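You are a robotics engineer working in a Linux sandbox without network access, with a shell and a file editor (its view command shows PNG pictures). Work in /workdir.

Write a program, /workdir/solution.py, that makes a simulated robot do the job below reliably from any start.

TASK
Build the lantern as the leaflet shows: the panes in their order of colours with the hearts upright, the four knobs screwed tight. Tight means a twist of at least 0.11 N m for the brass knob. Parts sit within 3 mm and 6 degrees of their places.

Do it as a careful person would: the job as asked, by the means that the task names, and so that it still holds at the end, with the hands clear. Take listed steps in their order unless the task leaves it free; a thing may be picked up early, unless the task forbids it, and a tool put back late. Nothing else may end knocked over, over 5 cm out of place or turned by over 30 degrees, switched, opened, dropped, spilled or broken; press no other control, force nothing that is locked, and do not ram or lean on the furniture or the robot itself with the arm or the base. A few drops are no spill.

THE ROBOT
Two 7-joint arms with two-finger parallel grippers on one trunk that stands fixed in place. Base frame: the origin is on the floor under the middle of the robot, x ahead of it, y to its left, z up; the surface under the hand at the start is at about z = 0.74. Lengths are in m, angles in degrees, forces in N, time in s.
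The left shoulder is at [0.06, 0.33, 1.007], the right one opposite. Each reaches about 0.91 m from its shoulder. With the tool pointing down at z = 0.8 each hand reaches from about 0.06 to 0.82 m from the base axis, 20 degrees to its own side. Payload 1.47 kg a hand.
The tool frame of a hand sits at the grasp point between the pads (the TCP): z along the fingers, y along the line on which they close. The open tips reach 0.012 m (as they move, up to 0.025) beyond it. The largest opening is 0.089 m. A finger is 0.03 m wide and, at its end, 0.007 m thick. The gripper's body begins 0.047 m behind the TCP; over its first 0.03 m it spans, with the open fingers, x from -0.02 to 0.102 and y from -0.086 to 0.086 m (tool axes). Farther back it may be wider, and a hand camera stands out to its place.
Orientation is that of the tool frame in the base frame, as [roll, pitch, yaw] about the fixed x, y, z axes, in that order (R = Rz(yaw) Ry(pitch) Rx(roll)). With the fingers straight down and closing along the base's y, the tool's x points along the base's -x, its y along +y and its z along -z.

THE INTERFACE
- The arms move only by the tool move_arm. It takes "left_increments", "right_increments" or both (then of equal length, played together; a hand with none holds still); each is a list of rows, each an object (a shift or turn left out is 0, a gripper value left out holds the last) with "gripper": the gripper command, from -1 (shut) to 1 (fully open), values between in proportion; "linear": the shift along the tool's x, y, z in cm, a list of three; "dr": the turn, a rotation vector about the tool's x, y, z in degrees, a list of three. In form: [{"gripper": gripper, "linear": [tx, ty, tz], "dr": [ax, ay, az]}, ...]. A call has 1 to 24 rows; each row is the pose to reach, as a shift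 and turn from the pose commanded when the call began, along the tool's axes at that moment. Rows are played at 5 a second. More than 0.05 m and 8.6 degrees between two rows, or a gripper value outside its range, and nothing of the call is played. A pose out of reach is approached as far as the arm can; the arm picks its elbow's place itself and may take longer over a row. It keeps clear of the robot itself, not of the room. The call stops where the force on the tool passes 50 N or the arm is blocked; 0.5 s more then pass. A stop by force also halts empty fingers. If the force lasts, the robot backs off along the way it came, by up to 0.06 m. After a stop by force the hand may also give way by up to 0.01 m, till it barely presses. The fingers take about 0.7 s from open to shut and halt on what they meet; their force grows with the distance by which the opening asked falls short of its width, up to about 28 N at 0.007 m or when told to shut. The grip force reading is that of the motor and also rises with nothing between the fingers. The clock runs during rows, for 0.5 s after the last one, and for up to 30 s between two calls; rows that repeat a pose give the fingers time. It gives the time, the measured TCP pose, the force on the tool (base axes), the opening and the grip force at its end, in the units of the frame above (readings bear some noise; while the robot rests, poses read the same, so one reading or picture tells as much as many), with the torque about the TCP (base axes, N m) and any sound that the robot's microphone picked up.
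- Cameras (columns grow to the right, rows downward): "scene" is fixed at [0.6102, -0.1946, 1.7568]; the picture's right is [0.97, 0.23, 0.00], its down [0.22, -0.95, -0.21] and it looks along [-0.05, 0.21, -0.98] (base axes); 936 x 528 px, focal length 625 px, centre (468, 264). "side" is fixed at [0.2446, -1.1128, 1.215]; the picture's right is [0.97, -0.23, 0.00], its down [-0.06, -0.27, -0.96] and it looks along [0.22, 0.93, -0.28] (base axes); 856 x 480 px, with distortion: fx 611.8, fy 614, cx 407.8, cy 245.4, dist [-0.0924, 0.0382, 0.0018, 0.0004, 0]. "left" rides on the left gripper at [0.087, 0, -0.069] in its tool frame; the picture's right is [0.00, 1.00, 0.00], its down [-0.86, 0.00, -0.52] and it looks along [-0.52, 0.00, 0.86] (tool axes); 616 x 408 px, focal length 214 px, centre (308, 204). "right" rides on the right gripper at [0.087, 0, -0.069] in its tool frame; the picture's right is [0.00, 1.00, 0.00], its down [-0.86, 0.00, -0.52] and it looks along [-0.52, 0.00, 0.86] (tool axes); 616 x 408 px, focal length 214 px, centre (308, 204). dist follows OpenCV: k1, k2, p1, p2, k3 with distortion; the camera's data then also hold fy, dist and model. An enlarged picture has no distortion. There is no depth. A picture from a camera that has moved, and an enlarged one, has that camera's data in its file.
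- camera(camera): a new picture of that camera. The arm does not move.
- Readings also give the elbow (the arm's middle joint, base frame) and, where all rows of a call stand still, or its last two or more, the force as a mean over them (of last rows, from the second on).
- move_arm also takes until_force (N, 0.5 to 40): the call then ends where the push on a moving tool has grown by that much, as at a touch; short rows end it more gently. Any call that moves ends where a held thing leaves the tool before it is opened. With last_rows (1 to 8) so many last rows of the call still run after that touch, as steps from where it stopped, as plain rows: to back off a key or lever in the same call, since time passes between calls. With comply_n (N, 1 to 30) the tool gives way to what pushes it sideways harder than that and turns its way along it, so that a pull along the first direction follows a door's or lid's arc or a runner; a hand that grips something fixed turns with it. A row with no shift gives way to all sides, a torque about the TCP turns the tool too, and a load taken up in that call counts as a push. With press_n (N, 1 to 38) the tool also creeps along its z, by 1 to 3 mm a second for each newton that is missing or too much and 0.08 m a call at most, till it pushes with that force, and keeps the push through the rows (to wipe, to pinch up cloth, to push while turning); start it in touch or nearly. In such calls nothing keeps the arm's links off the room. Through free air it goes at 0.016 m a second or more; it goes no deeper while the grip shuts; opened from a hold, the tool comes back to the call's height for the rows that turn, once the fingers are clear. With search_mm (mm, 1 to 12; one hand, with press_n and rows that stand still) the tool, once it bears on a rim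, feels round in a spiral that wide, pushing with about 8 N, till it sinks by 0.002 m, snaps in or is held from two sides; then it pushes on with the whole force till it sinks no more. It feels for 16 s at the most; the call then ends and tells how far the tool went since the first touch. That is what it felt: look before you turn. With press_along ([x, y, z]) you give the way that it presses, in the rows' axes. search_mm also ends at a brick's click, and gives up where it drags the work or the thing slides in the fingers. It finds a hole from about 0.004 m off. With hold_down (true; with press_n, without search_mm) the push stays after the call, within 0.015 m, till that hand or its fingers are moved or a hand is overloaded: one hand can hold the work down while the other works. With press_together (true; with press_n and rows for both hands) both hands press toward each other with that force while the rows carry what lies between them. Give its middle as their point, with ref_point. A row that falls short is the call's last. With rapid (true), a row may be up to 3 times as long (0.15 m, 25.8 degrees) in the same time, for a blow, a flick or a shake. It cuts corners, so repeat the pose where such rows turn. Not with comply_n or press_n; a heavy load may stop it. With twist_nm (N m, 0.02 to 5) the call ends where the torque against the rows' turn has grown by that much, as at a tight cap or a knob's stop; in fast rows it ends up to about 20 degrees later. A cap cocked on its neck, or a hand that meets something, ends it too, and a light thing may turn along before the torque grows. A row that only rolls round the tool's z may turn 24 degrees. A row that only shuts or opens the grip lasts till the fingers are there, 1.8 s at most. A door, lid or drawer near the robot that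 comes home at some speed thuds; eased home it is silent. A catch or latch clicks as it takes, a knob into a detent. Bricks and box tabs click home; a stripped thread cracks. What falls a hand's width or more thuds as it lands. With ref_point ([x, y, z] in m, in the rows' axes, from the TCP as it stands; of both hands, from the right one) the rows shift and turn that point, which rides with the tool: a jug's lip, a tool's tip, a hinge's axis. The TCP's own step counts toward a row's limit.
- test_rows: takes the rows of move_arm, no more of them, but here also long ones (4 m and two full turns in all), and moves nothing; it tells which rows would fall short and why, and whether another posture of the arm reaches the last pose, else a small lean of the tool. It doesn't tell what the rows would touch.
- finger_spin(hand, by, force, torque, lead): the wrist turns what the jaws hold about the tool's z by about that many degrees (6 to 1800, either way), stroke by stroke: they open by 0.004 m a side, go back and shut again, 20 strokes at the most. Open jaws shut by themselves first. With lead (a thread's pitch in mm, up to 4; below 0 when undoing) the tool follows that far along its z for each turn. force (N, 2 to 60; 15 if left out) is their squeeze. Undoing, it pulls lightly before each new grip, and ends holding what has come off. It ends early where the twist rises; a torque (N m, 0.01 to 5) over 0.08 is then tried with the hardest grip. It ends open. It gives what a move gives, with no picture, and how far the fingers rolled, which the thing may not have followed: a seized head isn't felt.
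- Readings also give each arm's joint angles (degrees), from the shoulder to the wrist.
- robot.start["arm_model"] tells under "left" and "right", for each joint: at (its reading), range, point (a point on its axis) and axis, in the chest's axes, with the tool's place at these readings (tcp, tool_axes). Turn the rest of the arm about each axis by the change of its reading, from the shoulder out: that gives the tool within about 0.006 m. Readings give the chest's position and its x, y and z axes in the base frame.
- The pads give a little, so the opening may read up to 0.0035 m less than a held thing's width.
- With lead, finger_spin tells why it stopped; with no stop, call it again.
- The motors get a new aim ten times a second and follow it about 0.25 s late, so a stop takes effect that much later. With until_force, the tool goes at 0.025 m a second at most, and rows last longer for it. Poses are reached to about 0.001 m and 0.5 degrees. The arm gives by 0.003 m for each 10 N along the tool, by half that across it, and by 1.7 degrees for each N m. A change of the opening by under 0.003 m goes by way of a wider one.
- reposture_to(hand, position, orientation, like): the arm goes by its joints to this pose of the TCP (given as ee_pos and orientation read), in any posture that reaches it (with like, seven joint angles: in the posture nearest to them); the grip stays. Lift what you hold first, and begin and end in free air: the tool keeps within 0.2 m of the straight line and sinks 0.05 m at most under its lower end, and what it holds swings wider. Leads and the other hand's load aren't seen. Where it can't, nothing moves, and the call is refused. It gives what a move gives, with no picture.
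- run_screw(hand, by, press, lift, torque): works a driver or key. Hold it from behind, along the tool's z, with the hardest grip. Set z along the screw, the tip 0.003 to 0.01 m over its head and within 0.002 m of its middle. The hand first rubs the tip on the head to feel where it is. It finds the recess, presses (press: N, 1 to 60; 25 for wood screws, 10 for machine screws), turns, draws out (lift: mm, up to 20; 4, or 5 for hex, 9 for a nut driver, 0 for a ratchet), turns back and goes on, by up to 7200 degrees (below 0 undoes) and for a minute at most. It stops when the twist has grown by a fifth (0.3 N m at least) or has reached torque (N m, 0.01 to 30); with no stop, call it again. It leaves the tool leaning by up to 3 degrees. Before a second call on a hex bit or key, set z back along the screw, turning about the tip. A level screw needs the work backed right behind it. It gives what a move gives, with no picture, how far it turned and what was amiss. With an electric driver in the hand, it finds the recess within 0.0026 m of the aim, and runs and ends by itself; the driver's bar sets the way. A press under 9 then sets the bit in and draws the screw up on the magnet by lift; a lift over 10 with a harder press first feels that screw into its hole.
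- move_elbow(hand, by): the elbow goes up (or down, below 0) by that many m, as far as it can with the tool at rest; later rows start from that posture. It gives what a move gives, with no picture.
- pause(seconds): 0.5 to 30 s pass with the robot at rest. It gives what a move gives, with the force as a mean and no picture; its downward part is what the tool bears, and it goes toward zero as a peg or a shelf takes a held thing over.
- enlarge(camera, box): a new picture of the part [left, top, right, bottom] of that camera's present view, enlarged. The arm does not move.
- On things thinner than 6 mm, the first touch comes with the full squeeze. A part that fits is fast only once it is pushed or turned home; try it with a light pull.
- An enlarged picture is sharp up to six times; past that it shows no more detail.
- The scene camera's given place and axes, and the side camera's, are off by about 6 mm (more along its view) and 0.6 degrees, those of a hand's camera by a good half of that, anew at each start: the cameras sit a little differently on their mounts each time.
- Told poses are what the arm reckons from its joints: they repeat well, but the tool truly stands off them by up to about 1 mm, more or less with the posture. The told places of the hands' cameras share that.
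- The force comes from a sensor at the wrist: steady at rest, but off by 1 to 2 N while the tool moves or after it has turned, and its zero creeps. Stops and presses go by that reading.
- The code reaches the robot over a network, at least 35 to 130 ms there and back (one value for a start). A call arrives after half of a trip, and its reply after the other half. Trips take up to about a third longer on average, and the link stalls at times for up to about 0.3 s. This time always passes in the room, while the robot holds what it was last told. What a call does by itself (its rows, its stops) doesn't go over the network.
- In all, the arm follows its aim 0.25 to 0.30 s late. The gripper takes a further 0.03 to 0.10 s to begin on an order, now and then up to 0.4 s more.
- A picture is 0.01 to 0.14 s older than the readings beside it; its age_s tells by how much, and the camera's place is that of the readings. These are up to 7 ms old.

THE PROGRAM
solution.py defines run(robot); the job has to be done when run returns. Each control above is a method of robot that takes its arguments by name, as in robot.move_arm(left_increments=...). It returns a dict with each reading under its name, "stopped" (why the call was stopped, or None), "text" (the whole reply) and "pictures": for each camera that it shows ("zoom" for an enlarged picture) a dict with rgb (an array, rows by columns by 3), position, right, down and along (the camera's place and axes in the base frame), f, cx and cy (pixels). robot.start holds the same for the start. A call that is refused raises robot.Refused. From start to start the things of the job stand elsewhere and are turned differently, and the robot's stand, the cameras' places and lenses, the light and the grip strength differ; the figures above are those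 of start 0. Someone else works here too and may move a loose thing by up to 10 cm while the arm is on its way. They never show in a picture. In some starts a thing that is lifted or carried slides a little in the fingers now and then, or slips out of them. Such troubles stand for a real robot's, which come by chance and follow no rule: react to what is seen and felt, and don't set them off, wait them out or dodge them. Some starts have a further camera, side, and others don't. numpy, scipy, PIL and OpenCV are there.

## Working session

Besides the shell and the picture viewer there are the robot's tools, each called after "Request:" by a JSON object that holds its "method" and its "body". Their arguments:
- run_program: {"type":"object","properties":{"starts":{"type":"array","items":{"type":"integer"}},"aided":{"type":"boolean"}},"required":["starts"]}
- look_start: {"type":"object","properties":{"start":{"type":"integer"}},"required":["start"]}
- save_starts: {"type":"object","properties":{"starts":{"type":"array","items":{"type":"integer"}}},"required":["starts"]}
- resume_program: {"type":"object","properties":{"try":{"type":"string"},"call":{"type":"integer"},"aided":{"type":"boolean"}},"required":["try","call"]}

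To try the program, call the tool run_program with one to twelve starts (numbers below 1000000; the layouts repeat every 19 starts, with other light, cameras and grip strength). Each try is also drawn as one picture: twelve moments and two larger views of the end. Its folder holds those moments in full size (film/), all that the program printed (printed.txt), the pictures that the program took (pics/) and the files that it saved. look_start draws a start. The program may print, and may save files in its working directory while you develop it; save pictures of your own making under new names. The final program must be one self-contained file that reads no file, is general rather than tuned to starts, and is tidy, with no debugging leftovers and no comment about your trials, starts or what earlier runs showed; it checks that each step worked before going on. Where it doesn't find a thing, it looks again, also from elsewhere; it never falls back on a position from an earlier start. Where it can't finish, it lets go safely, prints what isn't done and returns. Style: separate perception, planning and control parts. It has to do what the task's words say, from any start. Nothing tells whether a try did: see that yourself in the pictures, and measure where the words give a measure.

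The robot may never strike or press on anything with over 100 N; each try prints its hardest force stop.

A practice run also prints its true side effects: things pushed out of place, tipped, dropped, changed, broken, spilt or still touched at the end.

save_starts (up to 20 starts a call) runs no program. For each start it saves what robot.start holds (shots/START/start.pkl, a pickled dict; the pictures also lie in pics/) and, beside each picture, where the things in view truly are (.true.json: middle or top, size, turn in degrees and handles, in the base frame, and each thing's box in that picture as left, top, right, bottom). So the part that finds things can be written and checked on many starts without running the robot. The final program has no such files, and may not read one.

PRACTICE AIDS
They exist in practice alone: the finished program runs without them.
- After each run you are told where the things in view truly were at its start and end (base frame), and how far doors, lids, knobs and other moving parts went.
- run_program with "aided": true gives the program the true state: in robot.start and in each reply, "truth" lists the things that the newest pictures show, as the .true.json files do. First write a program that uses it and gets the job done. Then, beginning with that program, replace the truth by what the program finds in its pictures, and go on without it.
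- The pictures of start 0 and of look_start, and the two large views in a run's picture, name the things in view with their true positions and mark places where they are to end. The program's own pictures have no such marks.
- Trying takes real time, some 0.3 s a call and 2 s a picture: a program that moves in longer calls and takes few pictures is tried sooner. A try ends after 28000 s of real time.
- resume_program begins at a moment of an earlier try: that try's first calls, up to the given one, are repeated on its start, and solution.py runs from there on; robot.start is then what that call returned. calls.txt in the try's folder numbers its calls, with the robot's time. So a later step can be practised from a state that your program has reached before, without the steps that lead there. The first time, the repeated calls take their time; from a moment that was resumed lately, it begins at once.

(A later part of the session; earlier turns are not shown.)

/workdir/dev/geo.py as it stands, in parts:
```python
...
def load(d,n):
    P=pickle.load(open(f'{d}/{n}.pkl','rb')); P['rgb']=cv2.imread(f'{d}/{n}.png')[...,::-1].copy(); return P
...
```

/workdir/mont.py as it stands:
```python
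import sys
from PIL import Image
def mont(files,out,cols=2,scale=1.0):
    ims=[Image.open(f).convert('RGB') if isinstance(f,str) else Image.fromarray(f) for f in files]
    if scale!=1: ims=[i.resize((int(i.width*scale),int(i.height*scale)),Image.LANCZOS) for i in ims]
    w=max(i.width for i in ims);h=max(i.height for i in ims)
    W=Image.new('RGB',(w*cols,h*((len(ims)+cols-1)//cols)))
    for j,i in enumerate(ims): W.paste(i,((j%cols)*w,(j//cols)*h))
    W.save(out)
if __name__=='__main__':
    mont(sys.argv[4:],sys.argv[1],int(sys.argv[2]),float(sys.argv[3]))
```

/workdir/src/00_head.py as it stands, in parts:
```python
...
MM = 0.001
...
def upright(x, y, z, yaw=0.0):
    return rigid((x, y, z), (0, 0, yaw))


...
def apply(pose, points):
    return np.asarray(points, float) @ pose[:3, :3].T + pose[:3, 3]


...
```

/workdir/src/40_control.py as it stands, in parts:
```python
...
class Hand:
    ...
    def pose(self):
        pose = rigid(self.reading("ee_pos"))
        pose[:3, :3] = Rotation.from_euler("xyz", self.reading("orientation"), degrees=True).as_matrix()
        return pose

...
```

Request:
{"method": "run_program", "body": {"starts": [3,8,11,13,18,24,31,35], "aided": true}}

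```text
start 3: the program ran to its end; ended at 36 s after 29 calls; force stops 0; side effects: none; picture: runs/006_start3/film.png
truly, at the start (base frame, m): lantern base middle [0.595, 0.024, 0.806], turned -90.0 degrees; grooved post middle [0.553, 0.217, 0.802], turned -79.0 degrees; grooved post middle [0.565, 0.158, 0.802], turned 11.0 degrees; grooved post middle [0.612, 0.229, 0.802], turned -79.0 degrees; grooved post middle [0.624, 0.17, 0.802], turned -169.0 degrees; red pane middle [0.61, -0.142, 0.799], turned -93.0 degrees; yellow pane middle [0.52, -0.137, 0.799], turned -93.0 degrees; blue pane middle [0.655, -0.145, 0.799], turned -93.0 degrees; green pane middle [0.565, -0.14, 0.799], turned -93.0 degrees; battery tea light middle [0.458, 0.166, 0.759], turned 118.0 degrees; roof frame middle [0.54, 0.346, 0.764], turned -69.0 degrees; brass knob middle [0.637, -0.07, 0.753], turned 141.0 degrees; brass knob middle [0.468, -0.175, 0.753], turned -54.0 degrees; brass knob middle [0.47, -0.023, 0.753], turned 100.0 degrees; brass knob middle [0.617, -0.285, 0.753], turned 74.0 degrees; roof rest middle [0.54, 0.346, 0.75], turned -69.0 degrees
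truly, at the end (base frame, m): lantern base middle [0.595, 0.024, 0.806], turned -90.0 degrees; grooved post middle [0.553, 0.217, 0.802], turned -79.0 degrees; grooved post middle [0.565, 0.158, 0.802], turned 11.0 degrees; grooved post middle [0.612, 0.229, 0.802], turned -79.0 degrees; grooved post middle [0.624, 0.17, 0.802], turned -169.0 degrees; red pane middle [0.61, -0.142, 0.799], turned -93.0 degrees; yellow pane middle [0.52, -0.137, 0.799], turned -93.0 degrees; blue pane middle [0.655, -0.145, 0.799], turned -93.0 degrees; green pane middle [0.565, -0.14, 0.799], turned -93.0 degrees; battery tea light middle [0.458, 0.166, 0.759], turned 118.0 degrees; roof frame middle [0.54, 0.346, 0.764], turned -69.0 degrees; brass knob middle [0.637, -0.07, 0.753], turned 141.0 degrees; brass knob middle [0.468, -0.175, 0.753], turned -54.0 degrees; brass knob middle [0.47, -0.023, 0.753], turned 100.0 degrees; brass knob middle [0.617, -0.285, 0.753], turned 74.0 degrees; pane rack middle [0.588, -0.141, 0.754], turned -93.0 degrees
roof frame None [ 0.  -0.4  0.3] [-17.9, 4.8, 16.4, 118.5, -1.5, 57.0, 110.3] 16.0
grooved post None [-1.1 -0.6  0.3] [-8.3, 9.7, 22.4, 113.0, -4.3, 58.1, 117.2] 18.3
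battery tea light None [0.2 0.2 0.3] [-3.9, -5.1, 25.9, 129.2, 2.6, 55.5, 138.2] 20.6
lantern base None [0.2 0.1 0.1] [7.7, 34.0, 30.3, 81.4, -17.5, 69.4, 129.8] 23.4
brass knob None [-1.   1.2 -0.1] [-1.4, -3.7, 21.9, 128.0, 2.0, 55.6, 73.2] 30.6
red pane None [-0.9  0.3 -0.2] [4.6, 24.0, 17.3, 93.4, -7.8, 63.7, 117.0] 33.3
yellow pane None [-0.7  0.3  0.2] [4.6, 8.2, 19.0, 114.7, -3.2, 57.6, 118.2] 35.5
1797986398.8919234 1797986534.9744818

start 8: the program ran to its end; ended at 35 s after 29 calls; force stops 0; side effects: none; picture: runs/006_start8/film.png
truly, at the start (base frame, m): lantern base middle [0.571, -0.08, 0.806], turned 30.0 degrees; grooved post middle [0.51, 0.177, 0.802], turned -84.0 degrees; grooved post middle [0.516, 0.117, 0.802], turned 6.0 degrees; grooved post middle [0.57, 0.183, 0.802], turned -84.0 degrees; grooved post middle [0.576, 0.123, 0.802], turned -174.0 degrees; red pane middle [0.549, -0.226, 0.799], turned -87.0 degrees; yellow pane middle [0.459, -0.23, 0.799], turned -87.0 degrees; blue pane middle [0.594, -0.224, 0.799], turned -87.0 degrees; green pane middle [0.504, -0.228, 0.799], turned -87.0 degrees; battery tea light middle [0.429, 0.107, 0.759], turned -20.0 degrees; roof frame middle [0.532, 0.298, 0.764], turned -74.0 degrees; brass knob middle [0.541, -0.308, 0.753], turned -89.0 degrees; brass knob middle [0.496, -0.314, 0.753], turned -41.0 degrees; brass knob middle [0.508, -0.37, 0.753], turned 112.0 degrees; brass knob middle [0.681, -0.349, 0.753], turned -174.0 degrees; post stand middle [0.543, 0.15, 0.757], turned -84.0 degrees
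truly, at the end (base frame, m): lantern base middle [0.571, -0.08, 0.806], turned 30.0 degrees; grooved post middle [0.51, 0.177, 0.802], turned -84.0 degrees; grooved post middle [0.516, 0.117, 0.802], turned 6.0 degrees; grooved post middle [0.57, 0.183, 0.802], turned -84.0 degrees; grooved post middle [0.576, 0.123, 0.802], turned -174.0 degrees; red pane middle [0.549, -0.226, 0.799], turned -87.0 degrees; yellow pane middle [0.459, -0.23, 0.799], turned -87.0 degrees; blue pane middle [0.594, -0.224, 0.799], turned -87.0 degrees; green pane middle [0.504, -0.228, 0.799], turned -87.0 degrees; battery tea light middle [0.429, 0.107, 0.759], turned -20.0 degrees; roof frame middle [0.532, 0.298, 0.764], turned -74.0 degrees; brass knob middle [0.541, -0.308, 0.753], turned -89.0 degrees; brass knob middle [0.496, -0.314, 0.753], turned -41.0 degrees; brass knob middle [0.508, -0.37, 0.753], turned 112.0 degrees; brass knob middle [0.681, -0.349, 0.753], turned -174.0 degrees; pane rack middle [0.527, -0.227, 0.754], turned -87.0 degrees
roof frame None [-0.4  0.4 -1.7] [-15.9, 3.8, 20.1, 120.1, -1.6, 56.7, 111.0] 15.8
grooved post None [-0.1  0.4 -1.9] [-7.3, 4.3, 26.6, 119.9, -2.4, 56.5, 116.8] 18.1
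battery tea light None [-0.3  0.6 -1.2] [-1.1, -5.0, 31.8, 129.0, 2.8, 55.6, 99.3] 20.6
lantern base None [-0.1  0.  -0.7] [22.8, 42.7, 26.2, 66.4, -18.0, 74.8, 167.4] 23.6
brass knob None [0.4 0.4 0. ] [-19.2, -3.5, 21.1, 127.8, 1.3, 55.7, 132.4] 30.2
red pane None [ 0.2 -0.3 -0.1] [-12.6, 9.1, 25.9, 114.0, -4.7, 58.0, 102.6] 33.0
yellow pane None [-0.2  0.   0.2] [-12.4, -9.0, 25.7, 133.0, 4.7, 55.4, 97.5] 35.2
1797986496.101051 1797986623.630915

start 11: the program ran to its end; ended at 35 s after 29 calls; force stops 0; side effects: none; picture: runs/006_start11/film.png
truly, at the start (base frame, m): lantern base middle [0.669, -0.01, 0.806], turned -49.0 degrees; grooved post middle [0.589, 0.193, 0.802], turned -108.0 degrees; grooved post middle [0.571, 0.136, 0.802], turned -18.0 degrees; grooved post middle [0.646, 0.175, 0.802], turned -108.0 degrees; grooved post middle [0.628, 0.118, 0.802], turned 162.0 degrees; red pane middle [0.703, -0.154, 0.799], turned -85.0 degrees; yellow pane middle [0.614, -0.161, 0.799], turned -85.0 degrees; blue pane middle [0.748, -0.15, 0.799], turned -85.0 degrees; green pane middle [0.658, -0.157, 0.799], turned -85.0 degrees; battery tea light middle [0.545, -0.025, 0.759], turned -2.0 degrees; roof frame middle [0.637, 0.319, 0.764], turned -108.0 degrees; brass knob middle [0.726, -0.293, 0.753], turned -143.0 degrees; brass knob middle [0.676, -0.236, 0.753], turned -38.0 degrees; brass knob middle [0.54, -0.172, 0.753], turned -125.0 degrees; brass knob middle [0.572, -0.278, 0.753], turned 50.0 degrees; post stand middle [0.609, 0.156, 0.757], turned -108.0 degrees
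truly, at the end (base frame, m): lantern base middle [0.669, -0.01, 0.806], turned -49.0 degrees; grooved post middle [0.589, 0.193, 0.802], turned -108.0 degrees; grooved post middle [0.571, 0.136, 0.802], turned -18.0 degrees; grooved post middle [0.646, 0.175, 0.802], turned -108.0 degrees; grooved post middle [0.628, 0.118, 0.802], turned 162.0 degrees; red pane middle [0.703, -0.154, 0.799], turned -85.0 degrees; yellow pane middle [0.614, -0.161, 0.799], turned -85.0 degrees; blue pane middle [0.748, -0.15, 0.799], turned -85.0 degrees; green pane middle [0.658, -0.157, 0.799], turned -85.0 degrees; battery tea light middle [0.545, -0.025, 0.759], turned -2.0 degrees; roof frame middle [0.637, 0.319, 0.764], turned -108.0 degrees; brass knob middle [0.726, -0.293, 0.753], turned -143.0 degrees; brass knob middle [0.676, -0.236, 0.753], turned -38.0 degrees; brass knob middle [0.54, -0.172, 0.753], turned -125.0 degrees; brass knob middle [0.572, -0.278, 0.753], turned 50.0 degrees; pane rack middle [0.681, -0.155, 0.754], turned -85.0 degrees
roof frame None [-1.2 -1.1  0. ] [-12.2, 23.0, 15.9, 94.6, -6.8, 63.4, 77.7] 16.3
grooved post None [-1.2 -0.9  0.2] [2.1, 17.5, 21.0, 103.0, -7.0, 60.8, 97.8] 18.9
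battery tea light None [-1.3 -0.3 -0.5] [18.5, 29.0, 22.9, 87.1, -12.1, 66.4, 131.6] 21.4
lantern base None [-0.9  0.  -0.6] [16.5, 47.5, 26.0, 58.1, -19.2, 78.1, 79.8] 24.2
brass knob None [ 1.6 -1.6 -1.5] [-12.8, 10.9, 32.7, 112.9, -7.1, 58.0, 148.7] 31.0
red pane None [ 0.6 -0.5 -0.9] [-9.6, 33.1, 35.3, 84.8, -19.8, 68.5, 113.5] 33.7
yellow pane None [-0.4  0.  -0.3] [-12.5, 27.2, 36.2, 93.4, -17.2, 65.2, 113.0] 35.2
1797986493.517051 1797986621.0843112

start 13: the program ran to its end; ended at 35 s after 29 calls; force stops 0; side effects: none; picture: runs/006_start13/film.png
truly, at the start (base frame, m): lantern base middle [0.54, 0.044, 0.806], turned -15.0 degrees; grooved post middle [0.481, 0.25, 0.802], turned -101.0 degrees; grooved post middle [0.469, 0.192, 0.802], turned -11.0 degrees; grooved post middle [0.54, 0.239, 0.802], turned -101.0 degrees; grooved post middle [0.528, 0.18, 0.802], turned 169.0 degrees; red pane middle [0.596, -0.102, 0.799], turned -90.0 degrees; yellow pane middle [0.506, -0.102, 0.799], turned -90.0 degrees; blue pane middle [0.641, -0.103, 0.799], turned -90.0 degrees; green pane middle [0.551, -0.102, 0.799], turned -90.0 degrees; battery tea light middle [0.415, 0.008, 0.759], turned 174.0 degrees; roof frame middle [0.651, 0.388, 0.764], turned -69.0 degrees; brass knob middle [0.691, -0.236, 0.753], turned -62.0 degrees; brass knob middle [0.573, -0.249, 0.753], turned 75.0 degrees; brass knob middle [0.686, -0.182, 0.753], turned 62.0 degrees; brass knob middle [0.426, -0.185, 0.753], turned -127.0 degrees; post stand middle [0.504, 0.215, 0.757], turned -101.0 degrees
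truly, at the end (base frame, m): lantern base middle [0.54, 0.044, 0.806], turned -15.0 degrees; grooved post middle [0.481, 0.25, 0.802], turned -101.0 degrees; grooved post middle [0.469, 0.192, 0.802], turned -11.0 degrees; grooved post middle [0.54, 0.239, 0.802], turned -101.0 degrees; grooved post middle [0.528, 0.18, 0.802], turned 169.0 degrees; red pane middle [0.596, -0.102, 0.799], turned -90.0 degrees; yellow pane middle [0.506, -0.102, 0.799], turned -90.0 degrees; blue pane middle [0.641, -0.103, 0.799], turned -90.0 degrees; green pane middle [0.551, -0.102, 0.799], turned -90.0 degrees; battery tea light middle [0.415, 0.008, 0.759], turned 174.0 degrees; roof frame middle [0.651, 0.388, 0.764], turned -69.0 degrees; brass knob middle [0.691, -0.236, 0.753], turned -62.0 degrees; brass knob middle [0.573, -0.249, 0.753], turned 75.0 degrees; brass knob middle [0.686, -0.182, 0.753], turned 62.0 degrees; brass knob middle [0.426, -0.185, 0.753], turned -127.0 degrees; pane rack middle [0.574, -0.102, 0.754], turned -90.0 degrees
roof frame None [-0.3 -2.   1. ] [-17.8, 24.1, 14.8, 92.7, -6.6, 64.1, 109.7] 16.0
grooved post None [-1.5 -0.9  0.9] [-8.1, -5.2, 26.4, 129.3, 2.9, 55.4, 95.2] 18.9
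battery tea light None [-1.3 -0.6  1.5] [4.4, 5.1, 38.8, 119.2, -3.5, 56.6, 129.0] 21.6
lantern base None [-0.2 -0.8  0.6] [0.3, 22.6, 35.7, 99.2, -14.5, 62.9, 115.6] 23.9
brass knob None [ 0.4 -0.2 -0.5] [-16.6, -14.3, 36.6, 136.3, 10.2, 55.8, 140.7] 30.1
red pane None [ 0.6 -0.9  0.1] [-7.1, 28.3, 37.4, 92.1, -18.4, 65.9, 124.9] 32.8
yellow pane None [ 0.6  0.2 -0.4] [-11.7, 10.9, 41.0, 113.9, -8.6, 58.0, 123.1] 35.0
1797986396.11217 1797986538.801149

start 18: the program ran to its end; ended at 32 s after 29 calls; force stops 0; side effects: none; picture: runs/006_start18/film.png
truly, at the start (base frame, m): lantern base middle [0.635, 0.083, 0.806], turned -73.0 degrees; grooved post middle [0.609, 0.277, 0.802], turned -85.0 degrees; grooved post middle [0.614, 0.218, 0.802], turned 5.0 degrees; grooved post middle [0.668, 0.282, 0.802], turned -85.0 degrees; grooved post middle [0.674, 0.223, 0.802], turned -175.0 degrees; red pane middle [0.651, -0.063, 0.799], turned -100.0 degrees; yellow pane middle [0.562, -0.047, 0.799], turned -100.0 degrees; blue pane middle [0.696, -0.07, 0.799], turned -100.0 degrees; green pane middle [0.607, -0.055, 0.799], turned -100.0 degrees; battery tea light middle [0.52, 0.115, 0.759], turned -100.0 degrees; roof frame middle [0.607, 0.421, 0.764], turned -120.0 degrees; brass knob middle [0.646, -0.175, 0.753], turned -137.0 degrees; brass knob middle [0.542, -0.143, 0.753], turned -9.0 degrees; brass knob middle [0.756, -0.156, 0.753], turned 53.0 degrees; brass knob middle [0.823, -0.136, 0.753], turned -101.0 degrees; post stand middle [0.641, 0.25, 0.757], turned -85.0 degrees
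truly, at the end (base frame, m): lantern base middle [0.635, 0.083, 0.806], turned -73.0 degrees; grooved post middle [0.609, 0.277, 0.802], turned -85.0 degrees; grooved post middle [0.614, 0.218, 0.802], turned 5.0 degrees; grooved post middle [0.668, 0.282, 0.802], turned -85.0 degrees; grooved post middle [0.674, 0.223, 0.802], turned -175.0 degrees; red pane middle [0.651, -0.063, 0.799], turned -100.0 degrees; yellow pane middle [0.562, -0.047, 0.799], turned -100.0 degrees; blue pane middle [0.696, -0.07, 0.799], turned -100.0 degrees; green pane middle [0.607, -0.055, 0.799], turned -100.0 degrees; battery tea light middle [0.52, 0.115, 0.759], turned -100.0 degrees; roof frame middle [0.607, 0.421, 0.764], turned -120.0 degrees; brass knob middle [0.646, -0.175, 0.753], turned -137.0 degrees; brass knob middle [0.542, -0.143, 0.753], turned -9.0 degrees; brass knob middle [0.756, -0.156, 0.753], turned 53.0 degrees; brass knob middle [0.823, -0.136, 0.753], turned -101.0 degrees; pane rack middle [0.629, -0.059, 0.754], turned -100.0 degrees
roof frame None [-0.2  0.5 -0.5] [-22.0, 18.6, 14.3, 100.8, -5.3, 61.2, 144.1] 11.7
grooved post None [-0.3  0.2  0.2] [-18.4, 19.4, 27.2, 101.4, -10.0, 61.6, 107.2] 14.8
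battery tea light None [-0.1  0.1  0.7] [-7.7, 11.5, 34.7, 112.1, -7.4, 58.8, 110.2] 17.6
lantern base None [0.  0.2 0. ] [3.6, 35.5, 27.7, 78.4, -16.7, 70.0, 139.7] 20.2
brass knob None [ 1.1 -1.  -0.9] [-8.1, 13.5, 31.4, 109.6, -7.9, 59.4, 125.9] 27.1
red pane None [ 0.8 -0.7 -1. ] [6.5, 38.6, 27.1, 73.5, -17.2, 71.8, 133.9] 29.5
yellow pane None [ 0.7 -0.5 -0.2] [3.3, 25.7, 31.5, 94.0, -14.3, 64.6, 138.6] 31.8
1797986399.422215 1797986537.6997554

start 24: the program ran to its end; ended at 38 s after 29 calls; force stops 0; side effects: none; picture: runs/006_start24/film.png
truly, at the start (base frame, m): lantern base middle [0.659, -0.027, 0.806], turned -89.0 degrees; grooved post middle [0.592, 0.139, 0.802], turned -55.0 degrees; grooved post middle [0.626, 0.09, 0.802], turned 35.0 degrees; grooved post middle [0.641, 0.173, 0.802], turned -55.0 degrees; grooved post middle [0.675, 0.124, 0.802], turned -145.0 degrees; red pane middle [0.658, -0.173, 0.799], turned -77.0 degrees; yellow pane middle [0.571, -0.193, 0.799], turned -77.0 degrees; blue pane middle [0.702, -0.162, 0.799], turned -77.0 degrees; green pane middle [0.615, -0.183, 0.799], turned -77.0 degrees; battery tea light middle [0.521, 0.184, 0.759], turned -18.0 degrees; roof frame middle [0.677, 0.35, 0.764], turned -91.0 degrees; brass knob middle [0.52, -0.27, 0.753], turned 116.0 degrees; brass knob middle [0.515, -0.148, 0.753], turned -115.0 degrees; brass knob middle [0.721, -0.313, 0.753], turned -143.0 degrees; brass knob middle [0.539, -0.038, 0.753], turned 160.0 degrees; pane rack middle [0.636, -0.178, 0.754], turned -77.0 degrees
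truly, at the end (base frame, m): lantern base middle [0.659, -0.027, 0.806], turned -89.0 degrees; grooved post middle [0.592, 0.139, 0.802], turned -55.0 degrees; grooved post middle [0.626, 0.09, 0.802], turned 35.0 degrees; grooved post middle [0.641, 0.173, 0.802], turned -55.0 degrees; grooved post middle [0.675, 0.124, 0.802], turned -145.0 degrees; red pane middle [0.658, -0.173, 0.799], turned -77.0 degrees; yellow pane middle [0.571, -0.193, 0.799], turned -77.0 degrees; blue pane middle [0.702, -0.162, 0.799], turned -77.0 degrees; green pane middle [0.615, -0.183, 0.799], turned -77.0 degrees; battery tea light middle [0.521, 0.184, 0.759], turned -18.0 degrees; roof frame middle [0.677, 0.35, 0.764], turned -91.0 degrees; brass knob middle [0.52, -0.27, 0.753], turned 116.0 degrees; brass knob middle [0.515, -0.148, 0.753], turned -115.0 degrees; brass knob middle [0.721, -0.313, 0.753], turned -143.0 degrees; brass knob middle [0.539, -0.038, 0.753], turned 160.0 degrees; pane rack middle [0.636, -0.178, 0.754], turned -77.0 degrees
roof frame None [-0.9  0.1 -0.7] [-14.8, 23.8, 15.5, 93.6, -7.0, 63.7, 91.6] 17.1
grooved post None [-0.2  0.4 -0.6] [6.5, 20.8, 15.4, 97.9, -6.2, 62.1, 149.0] 19.9
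battery tea light None [-0.5 -0.1 -0.1] [-1.4, 5.5, 19.4, 117.9, -2.0, 57.1, 91.0] 23.0
lantern base None [-0.1  0.  -0.2] [22.4, 49.5, 18.6, 52.8, -14.4, 79.5, 128.4] 26.0
brass knob None [-0.8  0.5 -0.2] [-10.3, 7.6, 33.5, 116.4, -5.2, 57.6, 140.6] 33.3
red pane None [-0.5  0.9 -0.3] [-10.7, 31.2, 33.8, 87.0, -18.2, 67.3, 103.2] 36.0
yellow pane None [-0.4  0.3 -0.4] [-17.5, 16.1, 35.8, 107.3, -10.8, 59.9, 99.6] 38.3
1797986488.1249213 1797986610.201124

start 31: the program ran to its end; ended at 32 s after 29 calls; force stops 0; side effects: none; picture: runs/006_start31/film.png
truly, at the start (base frame, m): lantern base middle [0.637, 0.192, 0.806], turned -100.0 degrees; grooved post middle [0.609, 0.37, 0.802], turned -78.0 degrees; grooved post middle [0.621, 0.312, 0.802], turned 12.0 degrees; grooved post middle [0.667, 0.383, 0.802], turned -78.0 degrees; grooved post middle [0.68, 0.324, 0.802], turned -168.0 degrees; red pane middle [0.587, -0.01, 0.799], turned -96.0 degrees; yellow pane middle [0.498, 0.0, 0.799], turned -96.0 degrees; blue pane middle [0.632, -0.014, 0.799], turned -96.0 degrees; green pane middle [0.542, -0.005, 0.799], turned -96.0 degrees; battery tea light middle [0.514, 0.224, 0.759], turned -142.0 degrees; roof frame middle [0.622, 0.5, 0.764], turned -95.0 degrees; brass knob middle [0.719, -0.135, 0.753], turned -150.0 degrees; brass knob middle [0.599, -0.091, 0.753], turned 162.0 degrees; brass knob middle [0.516, -0.099, 0.753], turned -14.0 degrees; brass knob middle [0.558, -0.158, 0.753], turned 139.0 degrees; pane rack middle [0.565, -0.007, 0.754], turned -96.0 degrees
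truly, at the end (base frame, m): lantern base middle [0.637, 0.192, 0.806], turned -100.0 degrees; grooved post middle [0.609, 0.37, 0.802], turned -78.0 degrees; grooved post middle [0.621, 0.312, 0.802], turned 12.0 degrees; grooved post middle [0.667, 0.383, 0.802], turned -78.0 degrees; grooved post middle [0.68, 0.324, 0.802], turned -168.0 degrees; red pane middle [0.587, -0.01, 0.799], turned -96.0 degrees; yellow pane middle [0.498, 0.0, 0.799], turned -96.0 degrees; blue pane middle [0.632, -0.014, 0.799], turned -96.0 degrees; green pane middle [0.542, -0.005, 0.799], turned -96.0 degrees; battery tea light middle [0.514, 0.224, 0.759], turned -142.0 degrees; roof frame middle [0.622, 0.5, 0.764], turned -95.0 degrees; brass knob middle [0.719, -0.135, 0.753], turned -150.0 degrees; brass knob middle [0.599, -0.091, 0.753], turned 162.0 degrees; brass knob middle [0.516, -0.099, 0.753], turned -14.0 degrees; brass knob middle [0.558, -0.158, 0.753], turned 139.0 degrees; pane rack middle [0.565, -0.007, 0.754], turned -96.0 degrees
roof frame None [0.2 0.2 0.1] [-25.3, 24.9, 10.3, 91.3, -4.6, 64.3, 160.7] 11.9
grooved post None [-0.4  0.  -0.7] [-26.3, 18.9, 25.1, 101.8, -9.0, 61.3, 103.9] 15.6
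battery tea light None [-0.3  0.7 -0.4] [-16.0, 2.1, 29.4, 122.2, -1.5, 55.9, 142.3] 18.2
lantern base None [ 0.3 -0.4 -0.4] [-12.5, 29.7, 33.1, 88.9, -17.2, 66.7, 104.4] 21.1
brass knob None [-0.1  0.4  1.5] [-8.4, 12.4, 37.6, 111.5, -8.4, 58.8, 137.0] 27.6
red pane None [-0.3  0.2  0.7] [6.4, 34.8, 34.2, 81.6, -20.0, 69.6, 138.8] 30.0
yellow pane None [-0.7  0.2  0.7] [4.3, 20.4, 37.3, 102.2, -13.8, 61.8, 142.4] 32.3
1797986496.2958279 1797986620.1597865

start 35: the program ran to its end; ended at 34 s after 29 calls; force stops 0; side effects: none; picture: runs/006_start35/film.png
truly, at the start (base frame, m): lantern base middle [0.531, -0.042, 0.806], turned -108.0 degrees; grooved post middle [0.566, 0.163, 0.802], turned -93.0 degrees; grooved post middle [0.563, 0.103, 0.802], turned -3.0 degrees; grooved post middle [0.626, 0.16, 0.802], turned -93.0 degrees; grooved post middle [0.623, 0.1, 0.802], turned 177.0 degrees; red pane middle [0.579, -0.254, 0.799], turned -104.0 degrees; yellow pane middle [0.492, -0.233, 0.799], turned -104.0 degrees; blue pane middle [0.623, -0.265, 0.799], turned -104.0 degrees; green pane middle [0.535, -0.244, 0.799], turned -104.0 degrees; battery tea light middle [0.707, 0.216, 0.759], turned -173.0 degrees; roof frame middle [0.486, 0.293, 0.764], turned -73.0 degrees; brass knob middle [0.752, -0.341, 0.753], turned -135.0 degrees; brass knob middle [0.73, -0.282, 0.753], turned 84.0 degrees; brass knob middle [0.51, -0.16, 0.753], turned -105.0 degrees; brass knob middle [0.514, -0.36, 0.753], turned 173.0 degrees; pane rack middle [0.557, -0.249, 0.754], turned -104.0 degrees
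truly, at the end (base frame, m): lantern base middle [0.531, -0.042, 0.806], turned -108.0 degrees; grooved post middle [0.566, 0.163, 0.802], turned -93.0 degrees; grooved post middle [0.563, 0.103, 0.802], turned -3.0 degrees; grooved post middle [0.626, 0.16, 0.802], turned -93.0 degrees; grooved post middle [0.623, 0.1, 0.802], turned 177.0 degrees; red pane middle [0.579, -0.254, 0.799], turned -104.0 degrees; yellow pane middle [0.492, -0.233, 0.799], turned -104.0 degrees; blue pane middle [0.623, -0.265, 0.799], turned -104.0 degrees; green pane middle [0.535, -0.244, 0.799], turned -104.0 degrees; battery tea light middle [0.707, 0.216, 0.759], turned -173.0 degrees; roof frame middle [0.486, 0.293, 0.764], turned -73.0 degrees; brass knob middle [0.752, -0.341, 0.753], turned -135.0 degrees; brass knob middle [0.73, -0.282, 0.753], turned 84.0 degrees; brass knob middle [0.51, -0.16, 0.753], turned -105.0 degrees; brass knob middle [0.514, -0.36, 0.753], turned 173.0 degrees; pane rack middle [0.557, -0.249, 0.754], turned -104.0 degrees
roof frame None [ 0.3  0.  -0.9] [-15.2, -5.5, 19.8, 130.1, 2.1, 54.9, 110.5] 15.4
grooved post None [ 0.9 -0.1 -0.2] [0.0, 19.7, 27.8, 101.3, -10.6, 61.4, 118.6] 18.0
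battery tea light None [ 0.3  0.6 -0.1] [-7.7, 27.2, 23.3, 89.8, -11.3, 65.5, 115.2] 20.3
lantern base None [ 0.1  0.4 -0.5] [13.4, 30.8, 32.3, 87.0, -17.3, 67.3, 120.9] 23.3
brass knob None [1.1 0.  1.4] [-10.3, 5.4, 31.9, 118.4, -3.7, 56.9, 128.8] 29.9
red pane None [ 0.8 -0.3  0.8] [-15.2, 13.7, 25.5, 108.4, -7.0, 59.2, 117.2] 32.2
yellow pane None [0.6 0.3 0.9] [-14.5, -2.7, 27.0, 126.9, 1.3, 55.4, 115.6] 34.2
1797986395.6599722 1797986534.2405267
```

```bash
cd /workdir; tail -qn1 runs/0{06,07,08,09,10,11,12,13}*/printed.txt; ls runs
```

```text
1797986493.517051 1797986621.0843112
1797986396.11217 1797986538.801149
1797986399.422215 1797986537.6997554
1797986488.1249213 1797986610.201124
1797986398.8919234 1797986534.9744818
1797986496.2958279 1797986620.1597865
1797986395.6599722 1797986534.2405267
1797986496.101051 1797986623.630915
002_start1
003_start0
004_start0
005_start0
006_start11
006_start13
006_start18
006_start24
006_start3
006_start31
006_start35
006_start8tail: cannot open 'runs/007*/printed.txt' for reading: No such file or directory
tail: cannot open 'runs/008*/printed.txt' for reading: No such file or directory
tail: cannot open 'runs/009*/printed.txt' for reading: No such file or directory
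tail: cannot open 'runs/010*/printed.txt' for reading: No such file or directory
tail: cannot open 'runs/011*/printed.txt' for reading: No such file or directory
tail: cannot open 'runs/012*/printed.txt' for reading: No such file or directory
tail: cannot open 'runs/013*/printed.txt' for reading: No such file or directory
```

```bash
cd /workdir; cat > /tmp/a.py <<'E'
import sys; sys.path.insert(0,'/workdir')
import glob,cv2,numpy as np
from mont import mont
D=sorted(glob.glob('runs/006*'))
mont([f'{d}/{n}.png' for d in D for n in ['roof_frame','grooved_post','battery_tea_light','lantern_base','brass_knob','red_pane','yellow_pane']],'v/a.png',7,.44)
E
python3 /tmp/a.py
```

```text
(no output)
```

View /workdir/v/a.png

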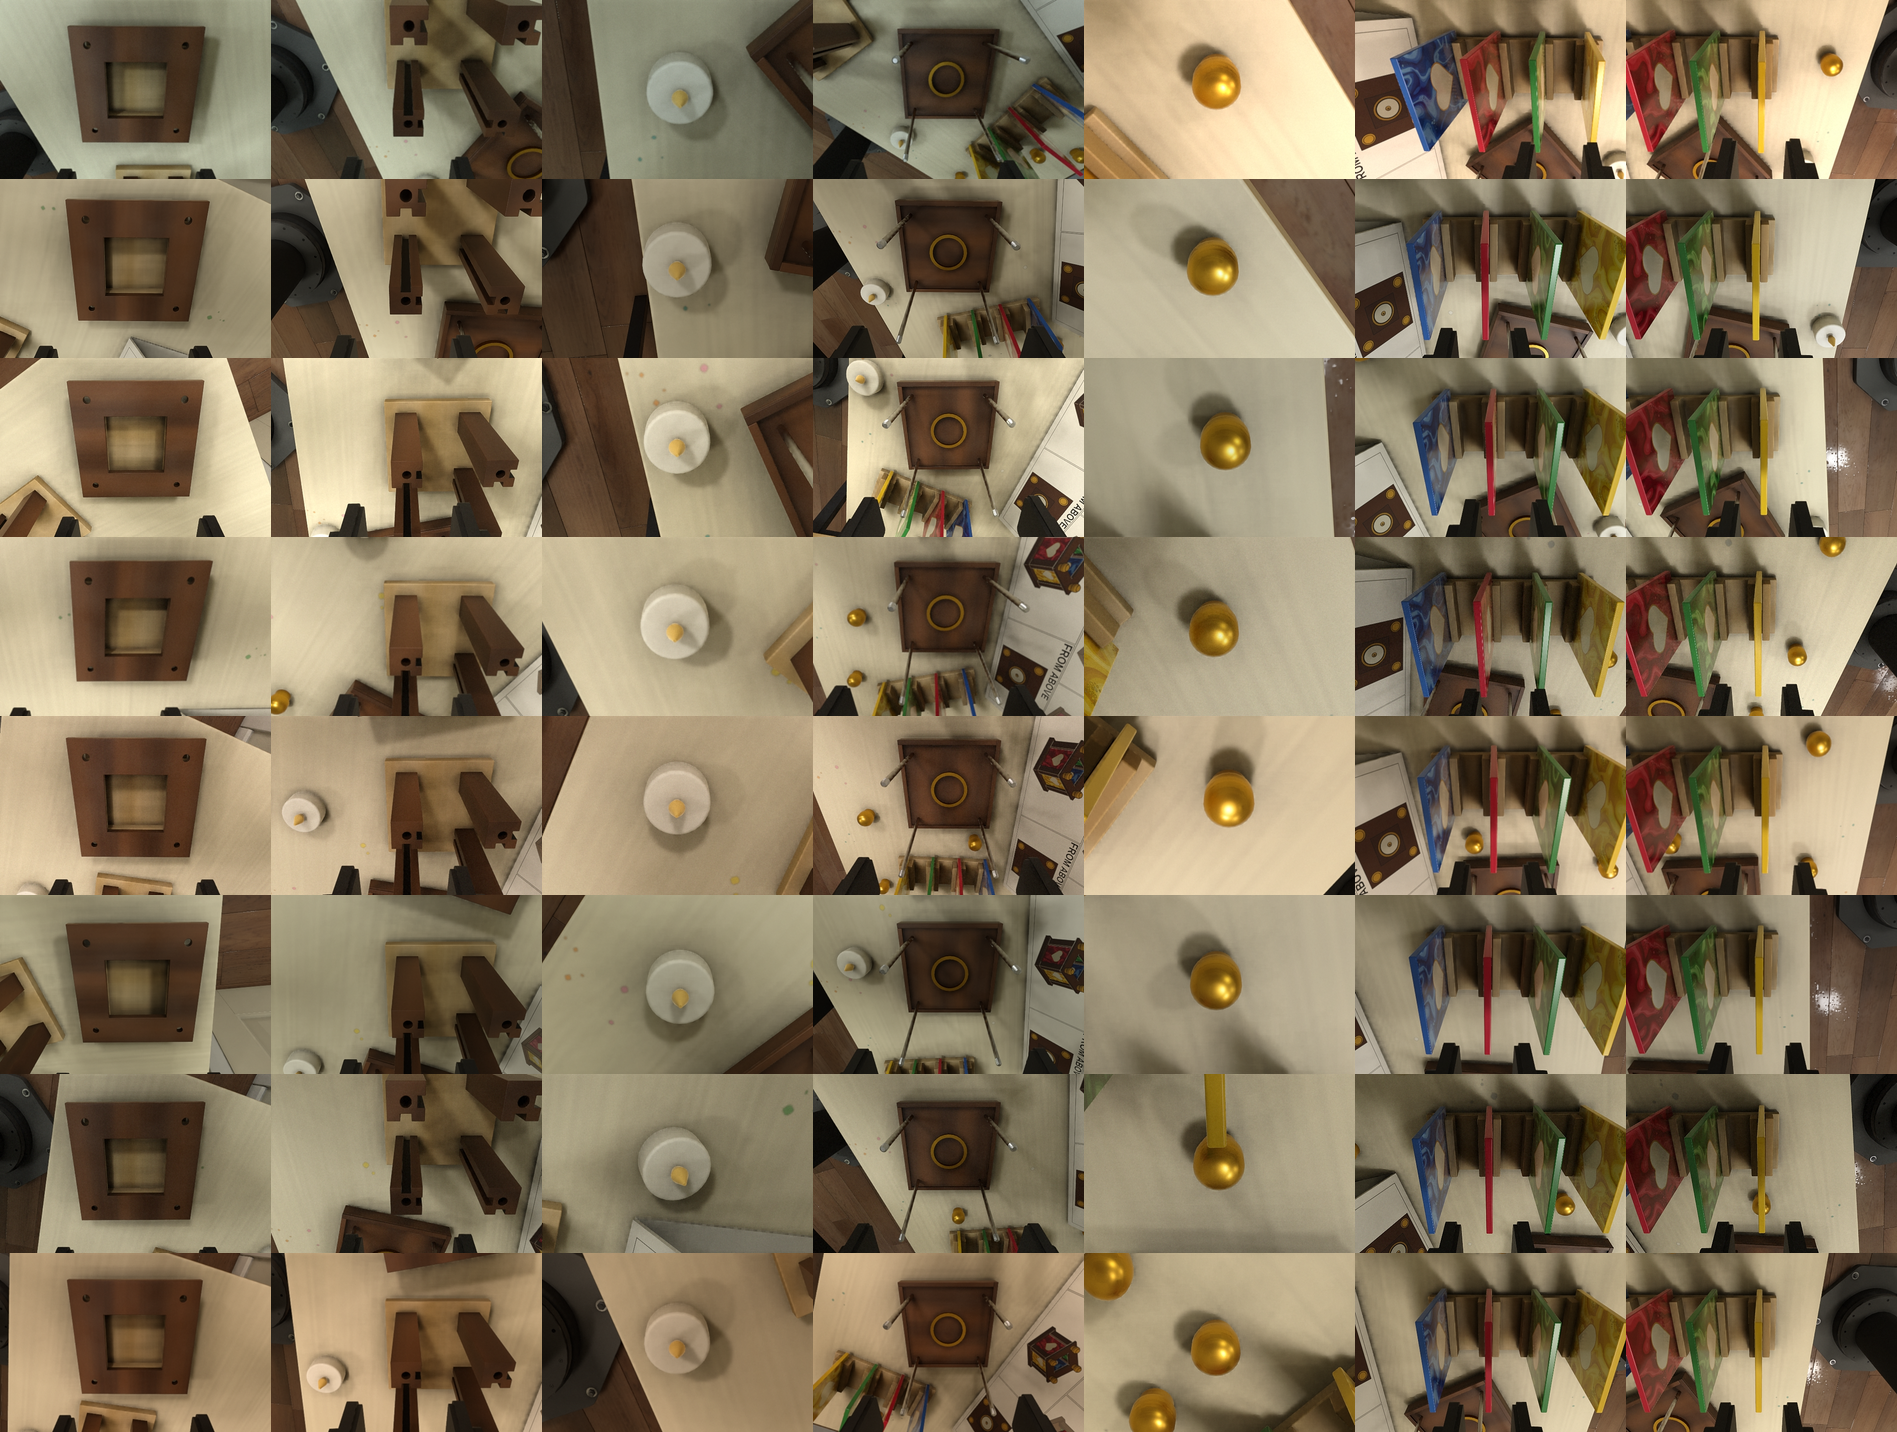

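```bash
cd /workdir; cat > src/10_models.py <<'E'
# ======================================================================================================================
# Models of the parts and of the gripper
# ======================================================================================================================

BASE_HALF, BASE_FLOOR, RING_RADIUS, RING_TOP = 61 * MM, 18 * MM, 24 * MM, 23.5 * MM
ROD_OFFSET, ROD_TOP = 45 * MM, 133 * MM
POST_WIDTH, POST_HEIGHT = 20 * MM, 100 * MM
PANE_WIDTH, PANE_THICKNESS, PANE_HEIGHT = 77 * MM, 5 * MM, 99 * MM
ROOF_WINDOW, ROOF_THICKNESS = 30 * MM, 8 * MM
KNOB_WIDTH, KNOB_HEIGHT = 22 * MM, 26 * MM
LIGHT_WIDTH = 38 * MM


def rectangle(half_x, half_y):
    return [(half_x, half_y), (-half_x, half_y), (-half_x, -half_y), (half_x, -half_y)]


def circle(centre, radius, corners):
    angles = np.arange(corners) * 2 * math.pi / corners
    return np.asarray(centre) + radius * np.column_stack([np.cos(angles), np.sin(angles)])


def box_corners(low, high):
    return np.array(list(itertools.product(*zip(low, high))), float)


class Shape:
    """What a thing looks like, in its own frame with z up from its foot. The builders take millimetres.

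    edges: straight edges and chords of rims; rounds: convex turned pieces, whose outline depends on the view;
    blocks: boxes that make up its square pieces; core: points inside it that show its colour, the tint.
    """

    def __init__(self, name, tint, symmetry, foot=0.0):
        self.name, self.tint, self.symmetry, self.foot = name, tint, symmetry, foot * MM
        self.edges, self.rounds, self.blocks, self.core = [], [], [], np.zeros((0, 3))

    def rim(self, corners, *heights):
        for z in heights:
            points = [np.array([x, y, z]) * MM for x, y in corners]
            self.edges += zip(points, points[1:] + points[:1])
        return self

    def prism(self, corners, low, high):
        self.edges += [(np.array([x, y, low]) * MM, np.array([x, y, high]) * MM) for x, y in corners]
        return self.rim(corners, low, high)

    def block(self, low, high):
        self.blocks.append((np.array(low) * MM, np.array(high) * MM))
        return self

    def frame(self, outer, inner, low, high):
        for near, far in ((-outer, -inner), (inner, outer)):
            self.block((near, -outer, low), (far, outer, high)).block((-outer, near, low), (outer, far, high))
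        return self

    def turned(self, profile, centre=(0, 0), tinted=True):
        rings = [np.column_stack([circle(centre, radius, 48), np.full(48, z)]) for radius, z in profile]
        self.rounds.append((np.vstack(rings) * MM, tinted))
        return self

    def filled(self, places, heights):
        self.core = np.vstack([self.core, np.array([(x, y, z) for x, y in places for z in heights]) * MM])
        return self

    @property
    def bulk(self):
        """Boxes that hold all of it."""
        return self.blocks + [(points.min(0), points.max(0)) for points, _ in self.rounds]

    @property
    def corners(self):
        lows, highs = zip(*self.bulk)
        return box_corners(np.min(lows, 0), np.max(highs, 0))


def base_shape():
    shape = Shape("base", "wood", 90).prism(rectangle(61, 61), 3, 21).rim(rectangle(56, 56), 21)
    shape.block((-61, -61, 2), (61, 61, 18)).frame(61, 56, 2, 21)
    shape.rim(circle((0, 0), 24, 48), 23.5).rim(circle((0, 0), 20, 48), 23.5)
    for rod in rectangle(45, 45):
        shape.turned([(2.25, 18), (2.25, 125), (2.4, 131.8), (1.6, 133)], rod, tinted=False)
    return shape.filled([*circle((0, 0), 8, 12), *circle((0, 0), 36, 12), *circle((0, 0), 53, 12)], [18])


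def post_shape():
    """The grooves face +x and +y."""
    section = [(10, 10), (3, 10), (3, 6), (-3, 6), (-3, 10), (-10, 10), (-10, -10), (10, -10), (10, -3), (6, -3),
               (6, 3), (10, 3)]
    shape = Shape("post", "wood", 360, foot=12).prism(section, 0, 100).rim(circle((0, 0), 3, 16), 0, 100)
    for low, high in (((-10, -10), (6, 6)), ((-10, -10), (10, -3)), ((-10, -10), (-3, 10)), ((3, 3), (10, 10))):
        shape.block((*low, 0), (*high, 100))
    return shape.filled(rectangle(6.5, 6.5), range(20, 101, 20))


def pane_shape(colour):
    shape = Shape(f"{colour} pane", colour, 180, foot=10).prism(rectangle(38.5, 2.5), 0, 99)
    return shape.block((-38.5, -2.5, 0), (38.5, 2.5, 99)).filled([(x, 0) for x in range(-33, 34, 6)], [85, 92, 98])


def roof_shape():
    shape = Shape("roof frame", "wood", 90, foot=20).frame(61, 30, 0, 8)
    shape.prism(rectangle(61, 61), 0, 8).prism(rectangle(30, 30), 0, 8)
    for hole in rectangle(45, 45):
        shape.rim(circle(hole, 3.25, 12), 8)
    return shape.filled([*circle((0, 0), 50, 12), *rectangle(55, 55), *rectangle(36, 36)], [8])


def knob_shape():
    shape = Shape("knob", "brass", 0).turned([(9, 0), (9, 9)]).turned([(9, 9), (11, 11), (11, 20), (8, 24.3), (4, 26)])
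    return shape.filled(circle((0, 0), 7, 8), [12, 20])


def light_shape():
    shape = Shape("tea light", "white", 0).turned([(19, 0), (19, 18), (18, 19.5)])
    shape.turned([(3, 20), (4.5, 26), (1, 38)], tinted=False)
    return shape.filled(circle((0, 0), 14, 16), [19])


BASE, POST, ROOF, KNOB, LIGHT = base_shape(), post_shape(), roof_shape(), knob_shape(), light_shape()
PANES = {colour: pane_shape(colour) for colour in ("blue", "green", "yellow", "red")}
STAND = Shape("post stand", None, 90).block((-50, -50, 0), (50, 50, 12)).block((-33, -33, 12), (33, 33, 34))
RACK = Shape("pane rack", None, 180).block((-30, -85, 0), (30, 85, 28))
REST = Shape("roof rest", None, 90).block((-50, -50, 0), (50, 50, 20))


def tip_reach(opening):
    """How far the fingertips stand beyond the TCP: the fingers swing on links 55 mm long."""
    return math.sqrt(0.055 ** 2 - (opening / 2 - 0.009) ** 2) - 0.030


def gripper_shape(opening):
    """The gripper in the tool frame: fingers, their links, the body and the box on its back."""
    shape = Shape("gripper", None, 360)
    tip, inner = tip_reach(opening) / MM, opening / 2 / MM
    for half_x, near, far, low, high in ((15, inner, inner + 7, tip - 11, tip), (16, inner, inner + 15, tip - 40, tip - 10),
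                                         (16, inner, inner + 22, tip - 55, tip - 36), (9, inner, inner + 52, -85, tip - 46)):
        shape.block((-half_x, near, low), (half_x, far, high)).block((-half_x, -far, low), (half_x, -near, high))
    shape.block((-28, -53, -80), (28, 53, -46)).block((-34, -53, -115), (34, 53, -80))
    return shape.block((-39, -53, -200), (39, 53, -115)).block((-62, -18, -128), (-30, 18, -84))


HAND_CAMERA = Shape("hand camera", None, 360).block((70, -17, -110), (115, 17, -66)).block((30, -8, -135), (75, 8, -95))


class Thing:
    """A shape at a pose, with how well the pictures bear that out (0 to 1)."""

    def __init__(self, shape, pose, support=0.0):
        self.shape, self.pose, self.support = shape, pose, support

    @property
    def corners(self):
        return apply(self.pose, self.shape.corners)

    @property
    def middle(self):
        return self.corners.mean(0)

    def carried(self, motion):
        return Thing(self.shape, motion @ self.pose, self.support)
E
cat > dev/common.py <<'E'
import sys,glob,pickle,time
sys.path.insert(0,'/workdir')
from mont import mont
for _f in sorted(glob.glob('/workdir/src/*.py')): exec(compile(open(_f).read(),_f,'exec'))
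np.set_printoptions(precision=2,suppress=True,linewidth=200)
SH={'lantern base':BASE,'grooved post':POST,'roof frame':ROOF,'brass knob':KNOB,'battery tea light':LIGHT,**{c+' pane':s for c,s in PANES.items()}}
def truth_things(tr): return [Thing(SH[t['name']],upright(*t['centre'][:2],t['foot_top_z'][0],t['yaw'])) for t in tr if t['name'] in SH]
def loadrun(d):
    o=pickle.load(open(d+'/out.pkl','rb'))
    for k,v in o.items():
        if k not in('truth','start'): v['rgb']=cv2.imread(f'{d}/{k}.png')[...,::-1].copy()
    return o
E
cat > /tmp/a.py <<'E'
exec(open('/workdir/dev/common.py').read())
S={}
for d in sorted(glob.glob('/workdir/runs/006*')):
    o=loadrun(d); T=truth_things(o['truth'])
    def pr(P,X):
        q=(X-P['position'])@np.array([P['right'],P['down'],P['along']]).T; uv=np.round(q[:,:2]/q[:,2:]*P['f']+[P['cx'],P['cy']]).astype(int)
        ok=(uv>=0).all(1)&(uv<P['rgb'].shape[1::-1]).all(1)&(q[:,2]>0); return cv2.GaussianBlur(P['rgb'],(0,0),1)[uv[ok,1],uv[ok,0]].astype(float)
    W={}
    for c in('left','right','scene'):
        X=np.array([(x,y,.74) for x in np.arange(.45,.68,.005) for y in np.arange(-.25,.35,.005)]); v=pr(o[c],X); l=v.sum(1); v=v[l>.7*np.percentile(l,80)]
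        W[c]=np.median(v/v[:,1:2],0); 
        if c=='scene': print(d[-3:],W,np.median(v,0))
    for n,shs in dict(roof_frame=[ROOF],grooved_post=[POST],battery_tea_light=[LIGHT],lantern_base=[BASE],brass_knob=[KNOB],red_pane=PANES.values()).items():
        for t in T:
            if t.shape in shs:
                v=pr(o[n],apply(t.pose,t.shape.core))/W[o[n]['cam']]+8; lv=np.percentile(o[n]['rgb'][...,1],85)+8
                S.setdefault(t.shape.name,[]).append(np.c_[np.log(v[:,0]/v[:,1]),np.log(v[:,1]/v[:,2]),v[:,1]/lv])
    ps=[t for t in T if t.shape is POST]; c=np.mean([t.pose[:3,3] for t in ps],0)
    for nm,n,X in(('stand','grooved_post',c+np.c_[circle((0,0),.004,8),np.zeros(8)]),('ring','lantern_base',apply(T[0].pose,np.c_[circle((0,0),.022,16),np.full(16,.0235)])),('rest','roof_frame',apply([t for t in T if t.shape is ROOF][0].pose,np.c_[circle((0,0),.015,16),np.zeros(16)])),('table','battery_tea_light',apply([t for t in T if t.shape is LIGHT][0].pose,np.c_[circle((0,0),.03,16),np.zeros(16)])),('flame','battery_tea_light',apply([t for t in T if t.shape is LIGHT][0].pose,[[0,0,.027]]))):
        v=pr(o[n],X)/W['left']+8; lv=np.percentile(o[n]['rgb'][...,1],85)+8
        S.setdefault(nm,[]).append(np.c_[np.log(v[:,0]/v[:,1]),np.log(v[:,1]/v[:,2]),v[:,1]/lv])
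for k,v in S.items():
    v=np.vstack(v); print(k.ljust(12),*np.percentile(v,[5,25,50,75,95],axis=0).T)
E
python3 /tmp/a.py
```

```text
t11 {'left': array([0.98, 1.  , 0.85]), 'right': array([1.12, 1.  , 0.81]), 'scene': array([1.13, 1.  , 0.79])} [187. 166. 131.]
t13 {'left': array([1.08, 1.  , 0.8 ]), 'right': array([1.05, 1.  , 0.86]), 'scene': array([1.04, 1.  , 0.84])} [160. 154. 129.]
t18 {'left': array([1.07, 1.  , 0.81]), 'right': array([1.05, 1.  , 0.84]), 'scene': array([1.  , 1.  , 0.84])} [168. 168. 140.]
t24 {'left': array([1.08, 1.  , 0.81]), 'right': array([1.05, 1.  , 0.86]), 'scene': array([1.07, 1.  , 0.85])} [215. 201. 170.]
rt3 {'left': array([1.13, 1.  , 0.79]), 'right': array([1.11, 1.  , 0.82]), 'scene': array([1.1 , 1.  , 0.81])} [223. 202. 164.]
t31 {'left': array([1.05, 1.  , 0.81]), 'right': array([1.07, 1.  , 0.85]), 'scene': array([1.06, 1.  , 0.82])} [192. 181. 149.]
t35 {'left': array([1.07, 1.  , 0.8 ]), 'right': array([1.07, 1.  , 0.83]), 'scene': array([1.06, 1.  , 0.82])} [175. 165. 135.]
rt8 {'left': array([1.18, 1.  , 0.75]), 'right': array([1.1 , 1.  , 0.81]), 'scene': array([1.07, 1.  , 0.84])} [160. 150. 125.]
roof frame   [0.23 0.27 0.3  0.33 0.35] [0.07 0.14 0.19 0.24 0.29] [0.27 0.3  0.32 0.35 0.41]
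post         [0.12 0.26 0.3  0.34 0.39] [0.1  0.2  0.26 0.3  0.37] [0.17 0.22 0.26 0.31 0.39]
tea light    [-0.03 -0.03 -0.02 -0.02 -0.01] [-0.09 -0.08 -0.07 -0.06 -0.04] [0.84 0.98 1.04 1.1  1.16]
base         [0.23 0.27 0.29 0.31 0.34] [0.09 0.14 0.18 0.21 0.27] [0.21 0.27 0.29 0.31 0.36]
knob         [0.06 0.23 0.26 0.29 0.35] [0.24 1.03 1.19 1.28 1.44] [0.39 0.46 0.54 0.63 0.92]
red pane     [0.07 0.32 0.84 1.3  1.39] [-0.42 -0.31 -0.1   0.04  0.2 ] [0.15 0.22 0.28 0.49 0.8 ]
yellow pane  [-0.05  0.07  0.12  0.15  0.24] [0.08 0.6  0.78 1.15 1.66] [0.4  0.52 0.59 1.02 1.18]
blue pane    [-0.57 -0.42 -0.18 -0.07  0.02] [-0.67 -0.61 -0.4  -0.23 -0.08] [0.24 0.37 0.48 0.6  0.76]
green pane   [-0.71 -0.49 -0.22 -0.07  0.02] [-0.04  0.11  0.23  0.42  0.58] [0.33 0.59 0.71 0.86 1.2 ]
stand        [0.12 0.13 0.15 0.18 0.19] [0.21 0.25 0.29 0.32 0.34] [0.39 0.42 0.51 0.58 0.62]
ring         [0.22 0.25 0.27 0.3  0.36] [0.21 0.67 0.9  1.06 1.15] [0.17 0.25 0.41 0.47 0.54]
rest         [0.09 0.1  0.12 0.13 0.16] [0.14 0.17 0.21 0.26 0.3 ] [0.45 0.54 0.58 0.61 0.67]
table        [-0.01 -0.    0.01  0.01  0.23] [-0.02  0.01  0.02  0.03  0.16] [0.38 0.73 0.83 0.92 1.  ]
flame        [0.09 0.13 0.14 0.14 0.16] [0.24 0.42 0.44 0.46 0.51] [0.78 0.86 0.92 0.98 1.  ]
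```

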